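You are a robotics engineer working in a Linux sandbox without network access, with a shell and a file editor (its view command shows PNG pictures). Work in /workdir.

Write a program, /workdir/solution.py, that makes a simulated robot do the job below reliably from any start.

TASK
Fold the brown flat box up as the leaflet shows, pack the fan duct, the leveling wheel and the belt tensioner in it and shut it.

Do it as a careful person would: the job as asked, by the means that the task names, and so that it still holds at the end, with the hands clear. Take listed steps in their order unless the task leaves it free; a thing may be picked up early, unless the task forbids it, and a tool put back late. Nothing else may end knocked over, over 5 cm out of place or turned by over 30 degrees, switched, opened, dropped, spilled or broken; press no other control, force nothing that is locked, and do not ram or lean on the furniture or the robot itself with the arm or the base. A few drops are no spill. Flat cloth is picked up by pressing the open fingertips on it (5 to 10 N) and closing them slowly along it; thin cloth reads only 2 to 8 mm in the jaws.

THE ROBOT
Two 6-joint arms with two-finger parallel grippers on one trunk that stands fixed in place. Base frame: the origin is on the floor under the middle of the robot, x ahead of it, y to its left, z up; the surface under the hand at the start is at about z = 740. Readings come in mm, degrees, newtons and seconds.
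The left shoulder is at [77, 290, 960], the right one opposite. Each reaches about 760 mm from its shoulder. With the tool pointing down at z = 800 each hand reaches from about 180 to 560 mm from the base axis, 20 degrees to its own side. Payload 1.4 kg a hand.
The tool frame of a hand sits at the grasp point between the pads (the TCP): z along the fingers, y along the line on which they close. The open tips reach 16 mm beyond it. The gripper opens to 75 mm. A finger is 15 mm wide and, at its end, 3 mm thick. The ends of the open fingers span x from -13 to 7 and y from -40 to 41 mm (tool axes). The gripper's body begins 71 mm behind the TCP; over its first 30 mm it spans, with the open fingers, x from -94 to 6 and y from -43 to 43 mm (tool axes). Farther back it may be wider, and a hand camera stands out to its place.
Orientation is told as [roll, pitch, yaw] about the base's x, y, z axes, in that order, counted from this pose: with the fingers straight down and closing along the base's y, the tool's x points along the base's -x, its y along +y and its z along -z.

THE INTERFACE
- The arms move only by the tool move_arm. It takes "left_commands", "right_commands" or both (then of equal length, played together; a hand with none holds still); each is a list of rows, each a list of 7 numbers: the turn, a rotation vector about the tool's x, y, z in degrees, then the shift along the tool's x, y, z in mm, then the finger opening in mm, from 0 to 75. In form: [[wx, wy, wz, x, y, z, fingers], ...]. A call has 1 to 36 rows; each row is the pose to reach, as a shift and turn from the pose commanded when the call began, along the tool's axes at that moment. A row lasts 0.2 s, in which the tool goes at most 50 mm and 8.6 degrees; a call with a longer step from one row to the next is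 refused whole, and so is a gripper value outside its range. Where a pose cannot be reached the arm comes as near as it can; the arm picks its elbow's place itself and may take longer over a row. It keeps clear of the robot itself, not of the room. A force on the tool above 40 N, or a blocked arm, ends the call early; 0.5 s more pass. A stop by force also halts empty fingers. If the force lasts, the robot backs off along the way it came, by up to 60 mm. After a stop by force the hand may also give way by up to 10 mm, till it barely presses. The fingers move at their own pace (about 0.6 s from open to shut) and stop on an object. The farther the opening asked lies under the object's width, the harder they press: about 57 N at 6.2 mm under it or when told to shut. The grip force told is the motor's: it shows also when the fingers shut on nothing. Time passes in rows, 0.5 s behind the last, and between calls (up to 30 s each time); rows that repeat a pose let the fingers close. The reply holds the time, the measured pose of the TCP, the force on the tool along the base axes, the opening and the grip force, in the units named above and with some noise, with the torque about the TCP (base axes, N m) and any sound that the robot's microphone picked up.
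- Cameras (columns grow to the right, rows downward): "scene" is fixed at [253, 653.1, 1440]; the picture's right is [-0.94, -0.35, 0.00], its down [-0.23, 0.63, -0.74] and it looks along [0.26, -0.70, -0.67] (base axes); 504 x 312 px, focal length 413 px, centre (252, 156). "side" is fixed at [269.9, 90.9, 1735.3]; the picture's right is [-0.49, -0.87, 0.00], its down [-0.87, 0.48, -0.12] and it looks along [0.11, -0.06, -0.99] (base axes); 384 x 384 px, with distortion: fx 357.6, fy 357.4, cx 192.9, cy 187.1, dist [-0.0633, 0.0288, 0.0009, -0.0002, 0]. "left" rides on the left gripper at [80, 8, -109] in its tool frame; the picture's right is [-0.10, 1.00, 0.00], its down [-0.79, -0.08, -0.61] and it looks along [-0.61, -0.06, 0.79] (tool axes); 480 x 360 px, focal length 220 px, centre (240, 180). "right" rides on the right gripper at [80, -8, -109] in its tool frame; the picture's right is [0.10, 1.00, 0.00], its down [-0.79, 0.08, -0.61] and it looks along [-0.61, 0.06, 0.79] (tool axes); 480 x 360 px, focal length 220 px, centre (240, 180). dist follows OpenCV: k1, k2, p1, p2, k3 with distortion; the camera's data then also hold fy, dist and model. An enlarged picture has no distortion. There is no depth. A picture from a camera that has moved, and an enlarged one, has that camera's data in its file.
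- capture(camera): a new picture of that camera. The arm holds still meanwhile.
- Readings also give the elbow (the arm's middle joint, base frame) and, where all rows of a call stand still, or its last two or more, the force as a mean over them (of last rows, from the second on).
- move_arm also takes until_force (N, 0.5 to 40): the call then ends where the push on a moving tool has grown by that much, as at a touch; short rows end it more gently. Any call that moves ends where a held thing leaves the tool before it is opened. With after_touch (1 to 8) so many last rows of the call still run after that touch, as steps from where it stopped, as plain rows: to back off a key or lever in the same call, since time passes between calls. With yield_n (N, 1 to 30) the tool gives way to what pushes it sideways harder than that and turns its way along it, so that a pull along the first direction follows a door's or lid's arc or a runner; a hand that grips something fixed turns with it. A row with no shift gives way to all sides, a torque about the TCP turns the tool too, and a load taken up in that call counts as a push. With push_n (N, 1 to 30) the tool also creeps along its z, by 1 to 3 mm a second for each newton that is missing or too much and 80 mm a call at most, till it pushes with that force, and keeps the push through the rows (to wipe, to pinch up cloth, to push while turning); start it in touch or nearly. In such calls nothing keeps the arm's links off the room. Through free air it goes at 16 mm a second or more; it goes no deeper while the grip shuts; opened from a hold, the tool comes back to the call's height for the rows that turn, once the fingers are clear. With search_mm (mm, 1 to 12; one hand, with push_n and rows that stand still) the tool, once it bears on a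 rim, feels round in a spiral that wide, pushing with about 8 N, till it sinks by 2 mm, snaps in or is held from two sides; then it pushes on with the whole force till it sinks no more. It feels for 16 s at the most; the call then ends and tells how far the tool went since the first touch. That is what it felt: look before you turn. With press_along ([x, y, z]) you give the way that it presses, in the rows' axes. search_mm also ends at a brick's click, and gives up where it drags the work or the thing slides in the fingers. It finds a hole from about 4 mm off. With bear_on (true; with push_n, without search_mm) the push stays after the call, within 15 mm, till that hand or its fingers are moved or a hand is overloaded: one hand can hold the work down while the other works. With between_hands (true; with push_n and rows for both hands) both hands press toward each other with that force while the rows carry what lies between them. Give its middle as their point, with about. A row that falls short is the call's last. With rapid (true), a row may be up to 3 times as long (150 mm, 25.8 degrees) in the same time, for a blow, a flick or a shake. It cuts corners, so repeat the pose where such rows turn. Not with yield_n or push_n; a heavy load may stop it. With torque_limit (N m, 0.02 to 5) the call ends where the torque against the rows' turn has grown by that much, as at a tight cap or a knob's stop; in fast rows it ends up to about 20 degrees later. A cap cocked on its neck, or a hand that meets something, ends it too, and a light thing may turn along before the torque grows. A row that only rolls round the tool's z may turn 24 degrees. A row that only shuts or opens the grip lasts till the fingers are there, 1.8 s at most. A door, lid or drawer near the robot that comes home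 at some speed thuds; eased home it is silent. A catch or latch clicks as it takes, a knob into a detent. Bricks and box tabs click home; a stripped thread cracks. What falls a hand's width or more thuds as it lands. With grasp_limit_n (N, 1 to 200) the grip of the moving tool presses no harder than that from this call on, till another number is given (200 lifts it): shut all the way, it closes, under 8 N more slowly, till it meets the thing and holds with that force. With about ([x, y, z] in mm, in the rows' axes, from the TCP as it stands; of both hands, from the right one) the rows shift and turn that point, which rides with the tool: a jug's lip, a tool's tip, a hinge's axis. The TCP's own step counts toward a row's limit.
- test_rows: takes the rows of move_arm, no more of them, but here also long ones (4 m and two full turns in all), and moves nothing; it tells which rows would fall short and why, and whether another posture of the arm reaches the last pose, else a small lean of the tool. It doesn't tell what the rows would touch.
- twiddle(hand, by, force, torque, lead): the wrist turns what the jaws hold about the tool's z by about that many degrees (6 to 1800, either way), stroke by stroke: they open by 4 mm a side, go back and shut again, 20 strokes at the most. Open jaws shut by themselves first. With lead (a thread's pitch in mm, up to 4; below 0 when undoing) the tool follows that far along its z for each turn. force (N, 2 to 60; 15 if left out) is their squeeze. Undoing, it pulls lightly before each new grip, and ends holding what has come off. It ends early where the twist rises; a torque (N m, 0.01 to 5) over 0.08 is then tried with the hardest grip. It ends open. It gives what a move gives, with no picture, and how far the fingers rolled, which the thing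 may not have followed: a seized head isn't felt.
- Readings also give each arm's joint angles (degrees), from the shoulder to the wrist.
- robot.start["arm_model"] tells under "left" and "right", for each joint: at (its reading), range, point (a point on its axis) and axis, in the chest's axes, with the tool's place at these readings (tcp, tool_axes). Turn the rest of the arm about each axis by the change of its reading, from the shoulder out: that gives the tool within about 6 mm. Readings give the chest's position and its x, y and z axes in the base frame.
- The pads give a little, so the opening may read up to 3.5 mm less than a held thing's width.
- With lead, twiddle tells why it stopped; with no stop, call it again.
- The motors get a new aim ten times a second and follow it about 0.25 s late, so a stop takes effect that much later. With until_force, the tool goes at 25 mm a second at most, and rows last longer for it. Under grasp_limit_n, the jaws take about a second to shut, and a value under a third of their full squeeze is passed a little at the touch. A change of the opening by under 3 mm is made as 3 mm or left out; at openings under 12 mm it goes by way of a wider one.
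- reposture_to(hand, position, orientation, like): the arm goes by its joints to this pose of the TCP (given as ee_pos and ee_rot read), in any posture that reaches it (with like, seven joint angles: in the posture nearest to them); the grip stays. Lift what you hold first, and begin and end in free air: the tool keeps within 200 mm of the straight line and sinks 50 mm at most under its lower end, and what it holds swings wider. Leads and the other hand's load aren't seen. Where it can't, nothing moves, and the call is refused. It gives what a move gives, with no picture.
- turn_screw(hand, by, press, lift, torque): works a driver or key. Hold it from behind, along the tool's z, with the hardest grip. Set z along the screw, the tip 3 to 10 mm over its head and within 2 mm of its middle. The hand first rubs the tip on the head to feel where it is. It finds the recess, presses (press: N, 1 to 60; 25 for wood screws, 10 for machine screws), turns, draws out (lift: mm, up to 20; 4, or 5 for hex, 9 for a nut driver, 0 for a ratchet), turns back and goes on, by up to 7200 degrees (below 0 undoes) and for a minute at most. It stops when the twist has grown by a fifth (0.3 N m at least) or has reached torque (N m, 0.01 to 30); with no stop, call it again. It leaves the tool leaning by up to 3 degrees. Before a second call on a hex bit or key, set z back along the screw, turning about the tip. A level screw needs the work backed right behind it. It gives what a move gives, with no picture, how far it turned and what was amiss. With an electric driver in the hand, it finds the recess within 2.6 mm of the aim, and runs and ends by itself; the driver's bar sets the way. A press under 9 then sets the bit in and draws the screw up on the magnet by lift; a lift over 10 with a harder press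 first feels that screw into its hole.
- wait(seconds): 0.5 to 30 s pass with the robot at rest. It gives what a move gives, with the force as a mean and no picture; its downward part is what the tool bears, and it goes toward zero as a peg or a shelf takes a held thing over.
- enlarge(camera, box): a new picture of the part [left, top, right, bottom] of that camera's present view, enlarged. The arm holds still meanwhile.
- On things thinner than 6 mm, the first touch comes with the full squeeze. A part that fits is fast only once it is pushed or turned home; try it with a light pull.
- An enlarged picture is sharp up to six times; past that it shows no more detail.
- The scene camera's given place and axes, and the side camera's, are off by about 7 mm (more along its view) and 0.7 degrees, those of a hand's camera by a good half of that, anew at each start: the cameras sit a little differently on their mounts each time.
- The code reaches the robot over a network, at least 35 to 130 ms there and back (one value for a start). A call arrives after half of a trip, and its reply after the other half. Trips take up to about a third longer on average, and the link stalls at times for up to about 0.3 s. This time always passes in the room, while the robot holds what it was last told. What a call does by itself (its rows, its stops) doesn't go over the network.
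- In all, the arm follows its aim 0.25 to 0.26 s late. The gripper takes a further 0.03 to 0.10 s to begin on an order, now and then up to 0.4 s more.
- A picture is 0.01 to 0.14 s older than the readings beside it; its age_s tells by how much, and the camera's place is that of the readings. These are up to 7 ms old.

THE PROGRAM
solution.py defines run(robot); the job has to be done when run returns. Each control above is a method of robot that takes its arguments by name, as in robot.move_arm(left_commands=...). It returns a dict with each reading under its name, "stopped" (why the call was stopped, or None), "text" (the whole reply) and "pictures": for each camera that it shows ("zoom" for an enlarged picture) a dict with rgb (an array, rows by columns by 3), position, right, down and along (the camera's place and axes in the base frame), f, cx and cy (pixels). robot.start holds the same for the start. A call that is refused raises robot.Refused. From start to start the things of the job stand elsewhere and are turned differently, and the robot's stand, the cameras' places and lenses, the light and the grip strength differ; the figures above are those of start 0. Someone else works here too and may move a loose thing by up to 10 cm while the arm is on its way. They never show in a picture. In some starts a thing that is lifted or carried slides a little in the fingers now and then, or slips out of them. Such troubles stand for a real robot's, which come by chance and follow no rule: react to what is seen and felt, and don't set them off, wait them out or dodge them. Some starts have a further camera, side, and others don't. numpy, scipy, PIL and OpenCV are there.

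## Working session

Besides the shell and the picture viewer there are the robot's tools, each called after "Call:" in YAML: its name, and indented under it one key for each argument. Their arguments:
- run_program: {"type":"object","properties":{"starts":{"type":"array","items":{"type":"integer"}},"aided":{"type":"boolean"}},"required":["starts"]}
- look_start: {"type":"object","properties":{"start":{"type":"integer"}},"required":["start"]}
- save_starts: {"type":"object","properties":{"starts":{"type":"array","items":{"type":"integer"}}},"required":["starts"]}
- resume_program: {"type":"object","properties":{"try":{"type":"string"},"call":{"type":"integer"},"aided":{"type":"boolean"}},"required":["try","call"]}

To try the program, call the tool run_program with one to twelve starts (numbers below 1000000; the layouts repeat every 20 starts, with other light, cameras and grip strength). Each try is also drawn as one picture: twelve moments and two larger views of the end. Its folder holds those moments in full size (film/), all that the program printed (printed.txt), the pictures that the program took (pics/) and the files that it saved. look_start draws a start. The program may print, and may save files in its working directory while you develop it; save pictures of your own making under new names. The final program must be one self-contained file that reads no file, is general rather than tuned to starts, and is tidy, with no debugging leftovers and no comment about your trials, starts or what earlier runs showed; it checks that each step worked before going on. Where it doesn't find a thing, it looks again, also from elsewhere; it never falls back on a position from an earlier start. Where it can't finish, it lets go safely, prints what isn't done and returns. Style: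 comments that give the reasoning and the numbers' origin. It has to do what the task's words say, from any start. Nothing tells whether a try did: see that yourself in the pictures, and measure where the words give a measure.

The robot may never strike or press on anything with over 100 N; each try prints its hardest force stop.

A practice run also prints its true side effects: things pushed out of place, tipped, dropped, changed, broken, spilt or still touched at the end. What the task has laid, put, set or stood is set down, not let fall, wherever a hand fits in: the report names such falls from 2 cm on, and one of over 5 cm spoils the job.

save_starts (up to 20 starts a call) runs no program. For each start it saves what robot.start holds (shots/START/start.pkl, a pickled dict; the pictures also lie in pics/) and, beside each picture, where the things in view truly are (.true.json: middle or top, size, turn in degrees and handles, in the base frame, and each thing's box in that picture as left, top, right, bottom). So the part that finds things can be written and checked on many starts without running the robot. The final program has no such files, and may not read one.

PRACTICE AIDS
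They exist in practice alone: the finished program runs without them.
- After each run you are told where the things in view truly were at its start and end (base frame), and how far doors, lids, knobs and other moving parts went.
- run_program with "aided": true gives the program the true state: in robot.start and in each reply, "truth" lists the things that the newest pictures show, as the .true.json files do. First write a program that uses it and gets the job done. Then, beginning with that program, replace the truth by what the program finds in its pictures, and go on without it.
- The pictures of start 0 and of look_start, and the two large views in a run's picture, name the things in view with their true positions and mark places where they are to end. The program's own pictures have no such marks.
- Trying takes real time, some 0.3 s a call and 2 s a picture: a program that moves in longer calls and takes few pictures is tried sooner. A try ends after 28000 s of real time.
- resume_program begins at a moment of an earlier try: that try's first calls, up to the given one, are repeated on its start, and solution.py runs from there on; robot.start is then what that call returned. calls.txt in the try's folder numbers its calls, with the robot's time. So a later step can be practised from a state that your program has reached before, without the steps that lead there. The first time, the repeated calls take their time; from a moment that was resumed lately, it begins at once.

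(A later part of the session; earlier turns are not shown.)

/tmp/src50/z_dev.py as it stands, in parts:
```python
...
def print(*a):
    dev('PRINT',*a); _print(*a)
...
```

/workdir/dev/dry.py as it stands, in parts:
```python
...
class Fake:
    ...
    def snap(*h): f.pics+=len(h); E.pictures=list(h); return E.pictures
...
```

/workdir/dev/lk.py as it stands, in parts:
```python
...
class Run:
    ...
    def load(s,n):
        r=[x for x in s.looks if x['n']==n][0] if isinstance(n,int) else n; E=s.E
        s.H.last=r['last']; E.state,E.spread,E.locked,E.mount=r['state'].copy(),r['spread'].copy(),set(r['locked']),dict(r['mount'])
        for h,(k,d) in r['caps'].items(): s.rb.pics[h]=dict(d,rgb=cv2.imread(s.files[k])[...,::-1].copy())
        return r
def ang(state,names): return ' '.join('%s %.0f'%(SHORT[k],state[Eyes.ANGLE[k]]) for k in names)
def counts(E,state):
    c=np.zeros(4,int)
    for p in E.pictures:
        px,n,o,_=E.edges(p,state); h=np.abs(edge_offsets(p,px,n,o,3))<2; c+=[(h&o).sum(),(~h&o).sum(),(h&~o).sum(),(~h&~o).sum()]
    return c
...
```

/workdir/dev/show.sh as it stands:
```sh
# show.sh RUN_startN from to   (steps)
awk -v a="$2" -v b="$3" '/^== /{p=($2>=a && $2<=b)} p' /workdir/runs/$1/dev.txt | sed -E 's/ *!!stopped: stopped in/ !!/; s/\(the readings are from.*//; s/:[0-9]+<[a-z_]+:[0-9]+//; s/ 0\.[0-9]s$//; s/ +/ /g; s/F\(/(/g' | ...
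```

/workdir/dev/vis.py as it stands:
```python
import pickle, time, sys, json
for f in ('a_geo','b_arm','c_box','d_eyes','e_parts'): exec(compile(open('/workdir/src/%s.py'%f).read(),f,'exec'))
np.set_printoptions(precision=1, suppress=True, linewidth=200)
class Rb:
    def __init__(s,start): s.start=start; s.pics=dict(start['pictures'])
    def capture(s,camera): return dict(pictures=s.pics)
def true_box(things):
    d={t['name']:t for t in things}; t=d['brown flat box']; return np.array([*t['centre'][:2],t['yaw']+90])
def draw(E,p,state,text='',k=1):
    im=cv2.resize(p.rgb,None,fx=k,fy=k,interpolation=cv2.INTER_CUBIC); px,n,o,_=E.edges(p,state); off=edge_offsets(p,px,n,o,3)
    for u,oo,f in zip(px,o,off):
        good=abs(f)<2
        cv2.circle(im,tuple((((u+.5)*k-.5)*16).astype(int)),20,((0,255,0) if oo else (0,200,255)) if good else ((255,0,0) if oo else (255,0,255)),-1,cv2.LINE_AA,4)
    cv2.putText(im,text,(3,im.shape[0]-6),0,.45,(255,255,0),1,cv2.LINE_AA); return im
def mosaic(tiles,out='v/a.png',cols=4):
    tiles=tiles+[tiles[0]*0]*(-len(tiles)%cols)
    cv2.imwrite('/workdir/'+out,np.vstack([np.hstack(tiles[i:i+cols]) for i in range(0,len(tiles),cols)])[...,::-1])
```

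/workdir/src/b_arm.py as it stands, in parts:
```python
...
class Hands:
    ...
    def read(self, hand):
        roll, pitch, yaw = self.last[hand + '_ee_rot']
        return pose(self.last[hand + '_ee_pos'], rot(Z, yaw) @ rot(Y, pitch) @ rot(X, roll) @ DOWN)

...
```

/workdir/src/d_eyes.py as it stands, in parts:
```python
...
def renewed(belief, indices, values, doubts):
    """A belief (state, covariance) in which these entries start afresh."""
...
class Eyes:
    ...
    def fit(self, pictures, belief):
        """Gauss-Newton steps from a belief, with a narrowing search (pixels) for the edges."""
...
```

```bash
cd /workdir && for k in 2 12 13; do sh dev/show.sh 055_start$k 8 10 130 | awk '/== 9/{p=1} p' | grep -v -E "travel|seat_tabs|take|slide|release" | awk '/click/{c=1} !c' | sed -E 's/\[sc[^]]*\]//; s/at\(.*err\([^)]*\)//' | head -27; done; sh dev/show.sh 055_start11 8 9 130 | tail -n 17
```

```text
== 9 raise the front wall (call 143)
146 LOOK lr   WT 30/47 IW 15/1 RBE 85/-2
147 247 front_up:1253 L(-0 25 2) g0 (1 1 23) R(-108 -2 41) g40 (-1 1 0) | WT 55 FW 3
148 249 front_up:1257 R(-124 1 31) g2 (0 -0 -0) | FW 5
149 254 front_up:1259 R(-59 -1 80) g2 (-8 -3 2) | box(368 166 86 0) IW -9 WT -1 FW 95 LFE 108 RFE 109
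150 258 front_up:1260 L(-0 26 2) g0 (3 0 22) R(-59 -1 80) g2 (-10 -0 1) | box(368 167 86 0)
151 262 front_up:1261 L(-1 27 8) g0 (-0 -5 -3) R(-105 1 102) g36 (1 -0 -0) | IW 2 WT 25 LFE 78 FW 44 RFE 80
152 264 front_up:1263 L(-2 26 68) g0 (0 -1 -1) R(-132 1 110) g39 (3 -5 0) 
154 LOOK lr   FW 44/44 WT 18/25 IW 8/2 LS 73/72 LFE 81/78 RS 76/73 RFE 80/80 
== 10 lock the front wall (call 154)
158 LOOK l   WT 18/25 IW 8/2
162 LOOK l   WT 18/25 IW 8/2
165 LOOK lr   WT 16/25 IW 10/2 RBE 85/-2
166 285 front_over L(24 24 2) g0 (4 1 23) R(-138 -0 34) g0 (-0 -0 0) 
167 287 steer R(-76 -2 85) g0 (2 -4 -1) | box(358 150 84 0) WT 29 FW 72 RFE 83 LFE 83
168 288 steer R(-59 -1 77) g0 (-0 -1 -0) | WT 37 FW 83 LFE 88 RFE 88
169 290 steer R(-45 -1 67) g10 (-2 1 2) | IW 5 WT 49 FW 94 LS 76 LFE 108 RFE 107 RS 76
170 292 steer R(-57 -2 51) g46 (-1 2 4) | WT 68 IW 10 FW 89 LFE 103 RFE 103 LS 82 RS 82
171 294 steer R(-69 -2 37) g59 (-1 1 7) | WT 93 FW 81 IW 15 LFE 89 RFE 90 LS 90 RS 90
172 295 steer R(-61 -0 25) g36 (1 -1 6) | WT 97 FW 88 IW 44
173 298 front_over R(-52 0 13) g32 (3 -3 1) !! row 6 (right hand): the held thing left the tool; the commanded pose is now the mea
174 299 front_over L(22 24 5) g0 (1 0 -0) R(-54 1 11) g31 (0 -1 -1) !! row 2 (right hand): the held thing left the tool; the comma
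175 302 front_over L(24 24 2) g0 (3 -4 24) R(-55 1 10) g31 (2 -3 6) 
176 303 front_over R(-54 1 11) g31 (-3 1 2) 
177 305 front_over R(-63 2 11) g14 (-0 -1 1) !! row 4 (right hand): the held thing left the tool; the commanded pose is now the me
178 307 front_over L(24 24 1) g0 (3 -0 25) R(-64 2 12) g16 (-3 -0 -1) | box(358 147 84 0) IW 96
179 308 front_over R(-67 3 12) g9 (2 -2 1) | box(358 146 83 0) IW 108
== 9 raise the front wall (call 150)
153 LOOK lr   WT 27/41 IW 12/1
154 246 front_up:1253 L(0 25 3) g0 (4 -2 24) R(-111 -2 38) g40 (-2 1 0) | WT 50 FW 3
155 248 front_up:1257 R(-124 -1 30) g2 (-1 -1 0) | FW 6
156 252 front_up:1259 R(-59 -1 72) g2 (-16 4 -2) | IW -9 WT 6 FW 94 LFE 104 RFE 104
157 256 front_up:1260 L(0 26 3) g0 (3 -0 23) R(-58 -1 72) g2 (-8 -1 -1) 
158 260 front_up:1261 L(-1 27 6) g0 (0 2 -2) R(-104 -0 103) g36 (5 -5 -1) | IW 0 WT 26 LFE 81 FW 52 RFE 83
159 262 front_up:1263 L(-1 27 70) g0 (0 -0 -2) R(-134 -1 110) g39 (5 -6 -1) 
161 LOOK lr   FW 50/52 WT 17/26 IW 13/0 LS 73/73 LFE 80/81 RS 74/73 RFE 81/8
== 10 lock the front wall (call 161)
164 LOOK lr   WT 15/26 IW 14/0
165 267 front_over L(25 26 2) g0 (2 1 23) R(-136 1 43) g0 (-1 0 -0) 
166 270 steer R(-71 -3 86) g0 (-4 2 -1) | WT 33 FW 72 LFE 83
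167 271 steer R(-57 -1 78) g0 (-7 5 2) | IW 2 WT 40 FW 80 RFE 86 LFE 86
168 272 steer R(-45 -1 68) g10 (-1 -0 3) | IW 6 WT 51 FW 87 RFE 98 LFE 99
169 275 steer R(-60 -2 51) g46 (-0 0 6) | IW 11 WT 68 FW 83 LS 80 RS 80
170 277 steer R(-69 1 34) g58 (-0 -1 8) | WT 93 IW 14 FW 76 RFE 93 LFE 91 LS 90 RS 90
171 278 steer R(-59 1 37) g38 (-2 2 9) | WT 87 IW 25
172 280 front_over R(-55 4 10) g31 (-1 1 5) | IW 50 FW 88 WT 98 RFE 90
173 282 front_over R(-53 3 12) g31 (-2 1 2) 
174 284 front_over R(-61 3 13) g14 (-1 1 -0) !! row 3 (right hand): the held thing left the tool; the commanded pose is now the me
175 286 front_over L(25 25 1) g0 (2 -0 25) R(-62 3 13) g16 (-3 2 -2) | box(364 153 84 0) IW 92 WT 77 LS 88
176 287 front_over R(-64 3 13) g9 (0 -1 -0) | IW 109 WT 71
177 289 front_over R(-65 2 12) g9 (-0 1 5) 
178 291 front_over R(-65 2 11) g9 (2 -1 9) 
== 9 raise the front wall (call 129)
132 LOOK lr   WT 20/30 IW 7/-1
133 230 front_up:1253 L(-0 25 2) g0 (3 -0 22) R(-118 -1 29) g40 (-2 0 0) | IW 2 WT 35 FW 3
134 233 front_up:1257 R(-124 -0 30) g2 (-1 -0 -0) | IW 5 WT 45 FW 6
135 237 front_up:1259 R(-59 0 75) g2 (3 -11 1) | IW -10 WT 4 FW 94 LFE 103 RFE 103
136 241 front_up:1260 L(-0 26 2) g0 (3 -0 22) R(-59 0 74) g2 (-4 -4 1) 
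137 245 front_up:1261 L(-2 27 7) g0 (0 0 -2) R(-104 1 103) g36 (-5 4 -2) | IW 1 WT 24 LFE 78 FW 52 RFE 82
138 248 front_up:1263 L(0 26 71) g0 (0 0 -1) R(-133 -0 109) g39 (3 -4 -1) 
140 LOOK lr   FW 51/52 WT 14/24 IW 13/1 LS 73/72 LFE 82/78 RS 74/73 RFE 81/82
== 10 lock the front wall (call 140)
143 LOOK lr   WT 15/24 IW 12/1
144 254 front_over L(25 26 1) g0 (3 0 23) R(-133 1 40) g0 (-1 1 0) 
145 257 steer R(-72 -2 85) g0 (-6 5 -1) | WT 27 FW 74 RFE 84 LFE 84
146 258 steer R(-58 -0 77) g0 (-5 4 1) | WT 31 FW 84 RFE 87 LFE 87
147 260 steer R(-46 -0 68) g10 (-2 1 2) | IW 6 WT 42 FW 92 RFE 102 LFE 103
148 262 steer R(-58 -2 53) g45 (1 0 5) | WT 56 IW 10 LS 79 RFE 105 RS 79
149 264 steer R(-69 -1 31) g59 (-2 3 6) | WT 94 FW 85 IW 14 RFE 93 LFE 91 LS 90 RS 91
150 265 steer R(-58 1 35) g36 (-3 1 8) | box(373 156 85 0) IW 19 RFE 91
151 267 front_over R(-53 2 12) g31 (0 1 5) | IW 51 FW 88 WT 98
152 269 front_over R(-52 2 10) g31 (2 -2 1) 
153 271 front_over R(-60 1 9) g18 (-0 0 0) !! row 4 (right hand): the held thing left the tool; the commanded pose is now the meas
154 273 front_over L(25 25 1) g0 (2 1 25) R(-61 1 9) g16 (0 -0 -3) | box(372 156 85 0) IW 96
155 275 front_over R(-64 1 9) g9 (4 -3 -0) | IW 108
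156 277 front_over R(-65 1 8) g9 (-1 1 2) | box(372 155 85 0)
157 279 front_over R(-65 1 7) g9 (3 -2 7) 
158 281 front_over R(-65 1 6) g9 (-1 1 10) | IW 106
159 282 front_over R(-65 1 5) g9 (-1 1 12) | IW 102 WT 79
123 205 start_front:1220 L(25 24 4) g0 (5 -1 24) R(-127 1 9) g50 (-0 -7 3) 
124 208 steer R(-116 1 50) g50 (-5 -1 -1) | IW 14 WT 16 FW 13
125 209 steer R(-112 1 52) g50 (-12 4 2) | WT 26 FW 10
126 210 steer R(-71 1 53) g50 (-8 5 2) | FW -0 WT 22 IW -1
127 213 start_front:1228 L(25 25 4) g0 (6 -3 23) R(-65 -0 55) g50 (-0 0 0) 
128 215 start_front:1229 L(23 26 69) g0 (0 -2 -3) R(-146 2 72) g50 (-1 0 -0) | box(368 242 83 0)
130 LOOK lr [sc 253 n 259 sh 0.87 su 1] at(369 240 83) err(-2 -1 0) FW 2/-0 WT 16/22 IW 3/-1
== 9 raise the front wall (call 130)
131 218 travel L(1 26 69) g0 (1 -5 -3) R(-153 1 79) g40 (3 -3 -1) 
133 LOOK lr [sc 289 n 274 sh 0.90 su 1] at(369 240 84) err(-2 -2 1) WT 16/22
134 222 front_up:1253 L(1 24 4) g0 (4 -0 23) R(-120 -2 28) g40 (-2 0 -0) | IW 3 WT 29 FW 4
135 224 front_up:1257 R(-124 -0 31) g2 (-1 -2 0) | IW 8 WT 41 FW 8
136 229 front_up:1259 R(-64 1 74) g2 (-16 2 -0) | box(367 240 82 0) IW -11 WT -9 FW 97 LS 72 LFE 114 RFE 109
137 232 front_up:1260 L(-0 25 3) g0 (4 -1 24) R(-64 1 74) g2 (-6 -3 1) 
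138 236 front_up:1261 L(-2 25 8) g0 (2 -5 -3) R(-104 0 104) g36 (9 -6 0) | IW 1 LS 70 WT 7 LFE 80 FW 53 RFE 82
139 239 front_up:1263 L(-1 27 68) g0 (0 1 -2) R(-133 1 109) g39 (5 -4 -0) 
141 LOOK lr [sc 330 n 312 sh 0.91 su 4] at(368 239 83) err(-1 -1 1) FW 53/53 WT 8/7 IW -0/1 LS 71/70 LFE 80/80 RS 70/70 RFE 82/82
```

```bash
cd /workdir && sh dev/show.sh 055_start11 14 14 210 | head -24;  sh dev/show.sh 055_start13 12 12 150 | head -15; sh dev/show.sh 055_start11 18 18 170 | tail -n +8 | head -32
```

```text
== 14 fold the flap in (call 347)
348 645 travel R(423 -94 196) g75 (-2 4 1) 
350 652 slide L(-37 -2 20) g2 (0 4 0) | box(368 283 108 0)
351 654 release L(-20 -81 83) g30 (-0 0 -1) 
352 LOOK l [sc 148 n 136 sh 1.00 su 0] at(368 281 108) err(-2 0 -0) RW 84/93
353 658 travel L(256 -2 145) g45 (-0 0 2) 
354 LOOK l [sc 315 n 303 sh 0.93 su 2] at(367 281 108) err(-2 1 -0) RW 84/93
355 662 travel R(-13 12 74) g0 (-8 11 0) 
356 LOOK r [sc 153 n 152 sh 0.86 su 2] at(368 281 108) err(-2 1 -0)
357 666 flap_in:1402 R(-6 7 13) g0 (1 -1 0) !! row 15 (right hand): the arm was blocked (hand on something outside); the commanded pose is now the measured one | box(368 282 108 0)
PRINT fold the flap in: stopped in row 15 (right hand): the arm was blocked (hand on something outside); the commanded pose is now the measured one
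358 668 let_go:900 L(293 5 181) g65 (-6 4 -1) 
359 670 let_go:900 R(-41 27 50) g20 (3 -6 -1) | box(368 260 107 0) BW 36
360 673 travel R(-417 175 205) g75 (1 -3 -1) 
361 676 travel L(12 37 228) g74 (2 4 -2) 
363 LOOK lr [sc 310 n 320 sh 0.94 su 12] at(370 260 107) err(-0 -2 -0) WT 84/90 IW 94/89 BW 32/36 LID 2/-1 LF 4/-5
365 680 travel L(-20 -81 76) g40 (5 6 0) 
366 LOOK l [sc 141 n 131 sh 0.96 su 1] at(369 259 107) err(-1 -0 -0) WT 84/90 IW 94/89
367 682 take L(-20 -82 21) g2 (-0 -1 1) | box(367 260 106 0)
368 684 slide L(-105 -57 22) g2 (1 2 -1) | box(368 170 107 0)
369 687 release L(-19 -81 81) g30 (-1 -2 -2) 
370 LOOK l [sc 130 n 128 sh 0.88 su 0] at(370 167 107) err(-3 -1 0) WT 84/90 IW 94/89
371 691 travel L(261 1 138) g45 (0 -1 0) 
372 LOOK l [sc 212 n 300 sh 0.71 su 2] [sc 245 n 311 sh 0.74 su 1] at(369 166 106) err(-4 0 -1) LF 3/-5
== 12 fold the left wing in (call 187)
189 343 travel L(-22 -80 72) g39 (1 2 1) 
190 LOOK l [sc 107 n 104 sh 0.98 su 1] at(360 145 88) err(-1 -0 -1)
191 345 take L(-21 -82 18) g2 (-1 1 1) | box(361 147 88 0)
192 353 slide L(172 5 20) g2 (-0 -1 1) | box(421 257 -119 2) RS 91
193 356 travel R(219 117 120) g45 (-0 -0 3) 
194 LOOK r [sc 180 n 203 sh 0.83 su 3] at(420 256 240) err(2 -0 -1)
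195 357 travel R(222 117 111) g45 (-3 2 -2) 
196 LOOK r [sc 220 n 242 sh 0.88 su 5] at(417 252 241) err(7 -1 -0)
197 360 wing_in:1391 R(179 102 84) g0 (2 -1 1) 
198 367 twist R(165 54 99) g0 (0 -0 0) 
199 373 twist L(-29 -83 20) g2 (-2 1 1) R(165 54 99) g0 (-1 1 -0) 
200 377 twist R(191 78 156) g28 (-3 0 -0) 
201 LOOK r [sc 404 n 381 sh 0.94 su 6] at(424 257 241) err(-1 3 0) BW 31/38 LID 7/-0 LF -0/-0 LW 2/1
PRINT fold the left wing in: not yet
428 801 shut:1512 R(-57 3 51) g54 (0 0 17) | box(365 175 108 0) duct(324 185 752 108 0) wheel(393 210 752 41 0) tensioner(369 152 752 108 0)
429 LOOK r [sc 81 n 87 sh 0.97 su 1] at(366 170 108) err(-6 0 -0) WT 84/90 IW 94/89
430 803 travel L(233 -50 129) g0 (-0 -5 0) 
431 LOOK l [sc 127 n 119 sh 0.93 su 2] at(366 173 107) err(-2 -0 -1) WT 84/90 IW 94/89
432 810 shut:1528 L(-16 -50 94) g0 (2 -4 3) | box(365 175 107 0) LID 63 RBE 90
433 814 shut:1530 R(-60 3 48) g54 (-3 3 17) | LF 104 IW 88 LID 60
434 817 shut:1532 L(-18 -50 94) g0 (11 1 17) | box(365 175 107 1) WT 95 IW 84 duct(325 185 754 108 1)
435 819 shut:1537 R(-62 3 48) g54 (1 -3 17) | box(366 174 107 0) LF 99 LID 82 duct(325 184 752 108 0) wheel(394 208 752 40 0)
436 822 shut:1532 L(-21 -52 69) g0 (5 -4 13) | box(366 173 107 0)
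437 823 shut:1539 L(-22 -52 70) g0 (3 -3 9) | tensioner(370 150 752 107 0)
438 827 shut:1543 R(-98 4 86) g54 (-1 7 0) | box(366 174 107 0) LID 89 LF 89 BW 87
439 830 shut:1546 L(-29 -51 48) g0 (2 -0 7) | LID 96 LF 84
440 832 shut:1546 L(-28 -51 45) g0 (1 -0 12) 
441 836 shut:1547 L(-28 -51 45) g0 (2 -0 12) R(-98 3 86) g54 (1 -2 -0) 
442 841 shut:1548 L(-21 -48 94) g0 (0 -1 -2) 
443 842 shut:1549 L(-19 -48 165) g0 (-1 -0 1) 
444 848 shut:1550 R(-98 3 86) g54 (0 -1 -0) 
446 LOOK lr [sc 277 n 273 sh 0.95 su 5] at(367 172 107) err(-2 -0 -0) WT 84/95 IW 94/84 BW 87/87 LID 85/96 LF 72/84
PRINT shut the lid: not yet
447 852 travel L(255 4 223) g75 (-1 -6 2) 
448 852 travel R(-65 1 91) g54 (-1 3 1) 
449 LOOK r [sc 158 n 169 sh 0.94 su 1] at(366 173 107) err(-1 0 -0) WT 84/95 IW 94/84 LID 86/96 LF 72/84
450 856 shut:1512 R(-70 6 42) g54 (0 1 16) 
451 LOOK r [sc 126 n 137 sh 0.93 su 2] at(366 172 107) err(-2 1 -0) WT 84/95 IW 94/84 LID 87/96 LF 72/84
452 860 shut:1512 R(-63 4 48) g54 (-0 -1 16) | box(365 175 107 0) duct(325 186 753 107 0) wheel(393 210 752 40 0) tensioner(369 152 752 107 0)
453 LOOK r [sc 128 n 137 sh 0.94 su 1] at(365 172 107) err(-3 1 -0) WT 84/95 IW 94/84 LID 87/96 LF 72/84
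454 864 shut:1512 R(-56 4 50) g54 (-1 -3 17) 
455 LOOK r [sc 127 n 132 sh 0.96 su 1] at(365 172 107) err(-3 1 -0) WT 84/95 IW 94/84 LID 87/96 LF 72/84
456 867 travel L(-25 -49 106) g0 (1 4 0) 
457 LOOK l [sc 103 n 115 sh 0.90 su 1] at(365 171 106) err(-4 1 -1) WT 84/95 IW 94/84 LID 88/96 LF 71/84
458 869 shut:1528 L(-23 -49 86) g0 (1 9 1) 
459 872 shut:1530 R(-55 3 48) g54 (1 -1 17) 
```

```bash
cd /workdir && cat > dev/l5.py <<'E'
"""overlay of the state with the true angles, refitted: RUN:call ..."""
exec(open('/workdir/dev/lk.py').read())
tiles=[]
for a in sys.argv[1:]:
    name,n=a.split(':'); R=Run(name); E=R.E; r=R.load(int(n)); pics=E.snap(*r['hands'])
    names=[k for k in r['angles'] if k not in E.locked]
    b=renewed((r['after'],r['spread']),[E.ANGLE[k] for k in names],[r['angles'][k] for k in names],0.5)
    f=E.fit(pics,b); print(a,'flaws %.0f'%f.flaws,counts(E,f.belief[0]),ang(f.belief[0],names))
    tiles+=[draw(E,p,f.belief[0],a,1.5) for p in pics]
mosaic(tiles,cols=2)
E
python3 dev/l5.py 055_start11:446 055_start12:299
```

```text
055_start11:446 flaws -47 [192  15  64  32] BW 87 LBE 87 RBE 89 LID 96 LW 94 RW 93 LF 84
055_start12:299 flaws -46 [200   5  10  23] RBE 89 BW 87 LBE 86 RW 91 LID 96 LW 96 LF 84
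```

View /workdir/v/a.png

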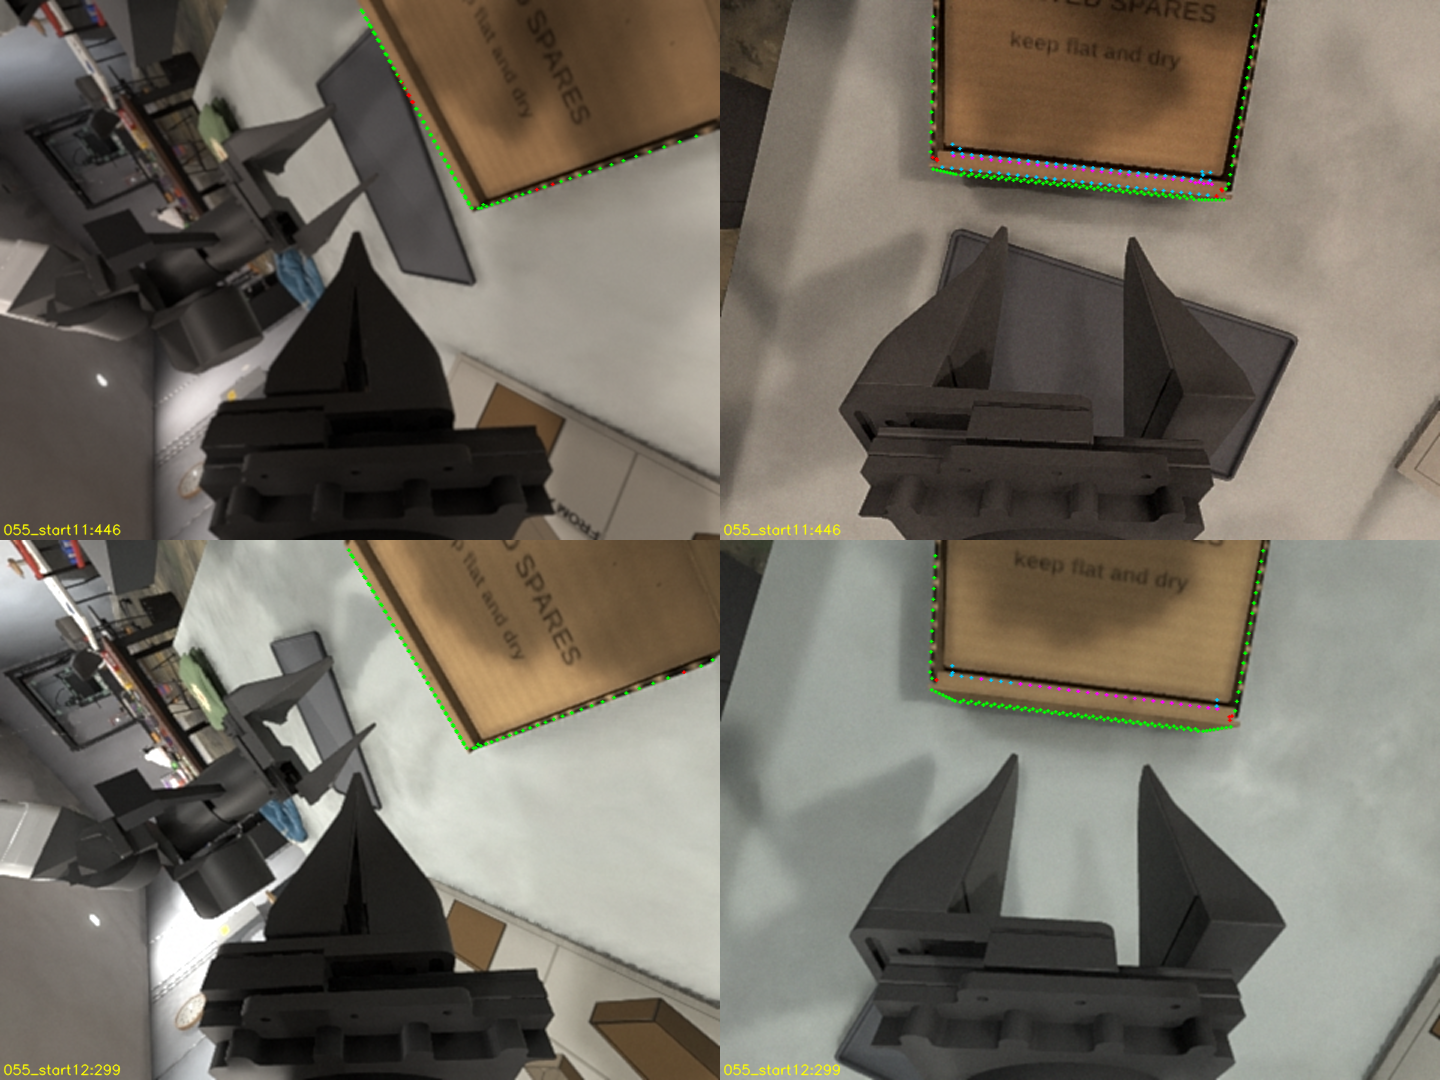

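```bash
cd /workdir; ls; wc -l src/*; cat src/a_geo.py src/b_arm.py
```

```text
__pycache__
dev
mos.py
pics
runs
shots
solution.py
src
start0
tr.py
v
  106 src/a_geo.py
  183 src/b_arm.py
   89 src/c_box.py
  359 src/d_eyes.py
   77 src/e_parts.py
  272 src/f_worker.py
  493 src/g_job.py
   15 src/h_run.py
    5 src/mk.sh
  126 src/z_dev.py
 1725 total
import re
from collections import namedtuple
from contextlib import suppress
from functools import partial

import cv2
import numpy as np
from scipy.optimize import least_squares
from scipy.spatial import ConvexHull
from scipy.spatial.transform import Rotation

X, Y, Z = np.eye(3)
DOWN = np.diag([-1.0, 1.0, -1.0])       # the tool's axes with the fingers straight down
HANDS = ('left', 'right')
OTHER = {'left': 'right', 'right': 'left'}
SIDE = {'left': 1, 'right': -1}
TABLE = 740.0
TIP = 16.0                              # the fingertips lie this far beyond the TCP


class Snag(Exception):
    """A move was cut short or a thing was not where it should be: let go, look and try again."""


class Trouble(Exception):
    """A step did not work, and trying again did not help."""


# ---------------------------------------------------------------- geometry

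def unit(v):
    v = np.asarray(v, float)
    return v / np.linalg.norm(v)


def cos_sin(deg):
    return np.cos(np.radians(deg)), np.sin(np.radians(deg))


def turn(vector):
    """Rotation matrix of a rotation vector in degrees."""
    return cv2.Rodrigues(np.radians(np.asarray(vector, float)))[0]


def rot(axis, deg):
    return turn(unit(axis) * deg)


def turn_of(R):
    """Rotation vector, in degrees, of a rotation matrix."""
    return np.degrees(Rotation.from_matrix(R).as_rotvec())


def pose(p=(0, 0, 0), R=np.eye(3)):
    T = np.eye(4)
    T[:3, :3], T[:3, 3] = R, p
    return T


def inv(T):
    return pose(-T[:3, :3].T @ T[:3, 3], T[:3, :3].T)


def apply(T, p):
    return np.asarray(p, float) @ T[:3, :3].T + T[:3, 3]


def blend(A, B, s):
    return pose(A[:3, 3] + s * (B[:3, 3] - A[:3, 3]), A[:3, :3] @ turn(s * turn_of(A[:3, :3].T @ B[:3, :3])))


def frame(z, x):
    z = unit(z)
    x = unit(np.asarray(x, float) - z * np.dot(x, z))
    return np.column_stack([x, np.cross(z, x), z])


def on_table(x, y, yaw):
    return pose([x, y, TABLE], rot(Z, yaw))


def yaw_of(T):
    return np.degrees(np.arctan2(T[1, 0], T[0, 0]))


def leaning(toward, deg, yaw=0.0):
    """Tool axes: fingers down and turned by yaw, then the wrist tipped toward a level direction."""
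    return rot(np.cross(Z, toward), deg) @ rot(Z, yaw) @ DOWN



def apart(A, B):
    """The mm and the degrees between two poses."""
    step = inv(A) @ B
    return np.array([np.linalg.norm(step[:3, 3]), np.linalg.norm(turn_of(step[:3, :3]))])


def tip_at(tip, R):
    """The tool pose that has the fingertips at this point."""
    return pose(np.asarray(tip, float) - TIP * R[:, 2], R)


def backed(T, mm):
    return T @ pose([0, 0, -mm])


# ---------------------------------------------------------------- the arms

JOINTS = [0, 1, 3, 4, 5, 6]                         # the third joint never moves
STIFFNESS = np.array([75, 75, 75, 13, 12, 12.0])    # N m/rad: measured torque over lag of each joint


class Arm:
    """Kinematics of one arm, and the command that makes its soft joints give a wanted force."""

    def __init__(self, start, hand):
        model = start['arm_model'][hand]
        self.chest = pose(start['chest position'], np.array(start['chest axes']).T)
        self.zero = self.latest = np.array(model['at'])[JOINTS]
        self.range = np.array(model['range'])[JOINTS] + [2, -2]
        self.range[2, 0] = 36       # with a straighter elbow the hand strays by centimetres from its reading
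        self.points = np.array(model['point'])[JOINTS]
        self.axes = np.array([unit(model['axis'][j]) for j in JOINTS])
        self.tool = pose(model['tcp'], frame(model['tool_axes'][2], model['tool_axes'][0]))
        self.shoulder = apply(self.chest, self.points[0])

    def forward(self, q):
        """Tool pose and Jacobian (mm and rad per rad) at the joint angles q."""
        T, points, axes = self.chest, [], []
        for point, axis, angle in zip(self.points, self.axes, q - self.zero):
            points.append(apply(T, point))
            axes.append(T[:3, :3] @ axis)
            R = turn(axis * angle)
            T = T @ pose(point - R @ point, R)
        T = T @ self.tool
        return T, np.vstack([np.cross(axes, T[:3, 3] - np.array(points)).T, np.array(axes).T])

    def solve(self, T, q, lever=200.0):
        """Joint angles for the pose T, starting from q, and by how many mm they miss it (a radian counts as lever)."""
        weight = np.array([1, 1, 1, lever, lever, lever])
        for _ in range(60):
            now, J = self.forward(q)
            error = np.r_[T[:3, 3] - now[:3, 3], np.radians(turn_of(T[:3, :3] @ now[:3, :3].T))] * weight
            J = J * weight[:, None]
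            for _ in range(3):      # a joint that would go past its stop is left out, and the others make up for it
                step = np.degrees(np.linalg.solve(J.T @ J + 25 * np.eye(6), J.T @ error))
                J[:, np.where(step < 0, q <= self.range[:, 0], q >= self.range[:, 1])] = 0
            if np.abs(step).max() < 0.01:
                break
            q = np.clip(q + step * min(1, 20 / np.abs(step).max()), self.range[:, 0], self.range[:, 1])
        return q, np.linalg.norm(error)

    def nearest(self, T, q):
        """Like solve; but out of reach the tool leans rather than misses its place."""
        q, miss = self.solve(T, q)
        return (self.solve(T, q, 40.0)[0] if miss > 0.3 else q), miss

    def posture(self, T):
        """Elbow-up joint angles for the pose T, or for the nearest pose that they allow."""
        found = [self.nearest(T, self.latest)]
        if found[0][1] > 0.3:
            wrist = apply(T, [-44, 0, -200]) - self.shoulder
            heading = -np.degrees(np.arctan2(wrist[1], wrist[0]))
            found += [self.nearest(T, np.array([heading, 20, 88, 70, 90, roll])) for roll in (70, -70)]
        self.latest = min(found, key=lambda one: round(one[1] / 3))[0]
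        return self.latest

    def sway(self, q):
        """Shift (mm) and turn (degrees) of the tool for each of its errors.

        They are: a degree in each joint, a mm along each axis at the arm's foot, and a mm and a degree
        along each axis at the tool.
        """
        J = self.forward(q)[1]
        return np.c_[np.r_[np.radians(J[:3]), J[3:]], np.eye(6, 3), np.eye(6)]

    def pushing(self, T, force):
        """The pose to command so that the tool rests at T while its tips push with this force."""
        q = self.posture(T)
        torque = self.forward(q)[1].T @ np.r_[force, np.cross(TIP * T[:3, 2], force)] / 1000
        return self.forward(q + np.degrees(torque / STIFFNESS))[0]


class Hands:
    """Moves both hands through absolute poses and keeps the last readings."""

    def __init__(self, robot):
        self.robot, self.last = robot, robot.start
        self.arm = {h: Arm(robot.start, h) for h in HANDS}
        self.command = {h: (self.read(h), self.gap(h)) for h in HANDS}
        self.adrift = set()     # the hands whose commanded pose is not known exactly
        self.clicks = 0

    def read(self, hand):
        roll, pitch, yaw = self.last[hand + '_ee_rot']
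        return pose(self.last[hand + '_ee_pos'], rot(Z, yaw) @ rot(Y, pitch) @ rot(X, roll) @ DOWN)

    def joints(self, hand):
        return np.array(self.last[hand + '_joint angles'])[JOINTS]

    def gap(self, hand):
        return self.last[hand + '_finger_gap']

    def keep(self, reply):
        self.last = reply
        self.clicks += str(reply.get('heard')).count('click')

    def wait(self, seconds):
        self.keep(self.robot.wait(seconds=seconds))

    def go(self, paths, mm=30.0, deg=7.0, rest=0, resumes=4, **options):
        """Play {hand: [(pose, opening), ...]} together in rows of at most mm and deg, then rest for some rows."""
        reachable = {h: self.within_reach(h, r) for h, r in self.in_steps(paths, mm, deg).items()}
        # Near a straight elbow a short way takes a wide swing of the joints; at over 7 degrees a row the arm sways.
        swings = np.max([swing for _, swing in reachable.values()], axis=0)
        rows = self.in_steps({h: r for h, (r, _) in reachable.items()}, 49, 8.4, np.ceil(swings / 7))
        rows = {h: r + r[-1:] * rest for h, r in rows.items()}
        count = max(map(len, rows.values()))
        for first in range(0, count, 36):
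            commands = {h + '_commands': [self.row(h, *row) for row in r[first:first + 36]] for h, r in rows.items()}
            self.keep(self.robot.move_arm(**commands, **options))
            short = {key.split()[0]: text for key, text in self.last.items() if 'out of reach' in key}
            trouble = self.last['stopped'] or ' '.join(short.values())
            named = re.search(r'row (\d+)', trouble)
            last = min(first + (int(named.group(1)) if named else 36), count) - 1
            self.command.update({h: r[last] for h, r in rows.items()})
            if not trouble:
                continue
            ahead = {h: rows[h][last:] if h in rows else [self.command[h]] for h in HANDS}
            if self.last['stopped']:
                # A stop makes the measured poses the commanded ones, for both hands. Card that slides off a
                # finger gives a stop, too; then the move goes on, and the look after it tells what came of it.
                slight, reset = 'left the tool' in trouble, HANDS
            else:
                slight = all(float(miss) < 9 for miss in re.findall(r'([\d.]+) (?:mm|degrees)', trouble))
                reset = () if slight else short
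                self.adrift.update(short)
            self.command.update({h: (self.read(h), self.command[h][1]) for h in reset})
            if not (slight and resumes):
                raise Snag(trouble)
            return self.go(ahead, mm, deg, 0, resumes - 1, **options)

    def anchor(self, hand):
        """Rows are relative, so one that fell short leaves an offset. This takes it out; call it in free air."""
        if hand in self.adrift:
            T = self.command[hand][0]
            with suppress(self.robot.Refused):
                self.keep(self.robot.reposture_to(
                    hand=hand, position=T[:3, 3].tolist(), like=self.last[hand + '_joint angles'],
                    orientation=Rotation.from_matrix(T[:3, :3] @ DOWN).as_euler('xyz', degrees=True).tolist()))
                self.adrift.remove(hand)

    def in_steps(self, paths, mm, deg, least=None):
        """The paths cut into rows of at most mm and deg, equally many for each hand."""
        count = max(map(len, paths.values()))
        paths = {h: [self.command[h]] + p + p[-1:] * (count - len(p)) for h, p in paths.items()}
        rows = {h: [] for h in paths}
        for i, n in enumerate(np.ones(count) if least is None else least):
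            n = int(max(1, n, *(np.ceil(max(apart(p[i][0], p[i + 1][0]) / [mm, deg])) for p in paths.values())))
            for h, p in paths.items():
                (A, a), (B, b) = p[i:i + 2]
                rows[h] += [(blend(A, B, k / n), a + (b - a) * k / n) for k in range(1, n + 1)]
        return rows

    def within_reach(self, hand, rows):
        """The rows, each moved to the nearest pose that the joints allow; and how far each swings the upper arm."""
        arm, out = self.arm[hand], []
        joints = [arm.nearest(self.command[hand][0], self.joints(hand))[0]]
        for T, gap in rows:
            q, miss = arm.nearest(T, joints[-1])
            out.append((arm.forward(q)[0] if miss > 0.3 else T, gap))
            joints.append(q)
        return out, np.abs(np.diff(joints, axis=0))[:, :3].max(1)

    def row(self, hand, T, gap):
        step = inv(self.command[hand][0]) @ T
        return [float(v) for v in (*turn_of(step[:3, :3]), *step[:3, 3], np.clip(gap, 0, 75))]

    def way_to(self, hand, goal, level):
        """A way up, across at level(x, y) and down to the goal. It is even in the joints, so the wrist unwinds."""
        def raised(T):
            return pose([*T[:2, 3], max(T[2, 3], level(T[:2, 3]))], T[:3, :3])
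        arm, (start, gap) = self.arm[hand], self.command[hand]
        if all(apart(start, goal[0]) < [45, 25]):
            return [goal]
        first, last = arm.solve(start, self.joints(hand))[0], arm.posture(goal[0])
        across = [(raised(arm.forward(first + s * (last - first))[0]), gap + s * (goal[1] - gap))
                  for s in np.linspace(0, 1, 7)[1:-1]]
        return [(raised(start), gap)] + across + [goal]
```

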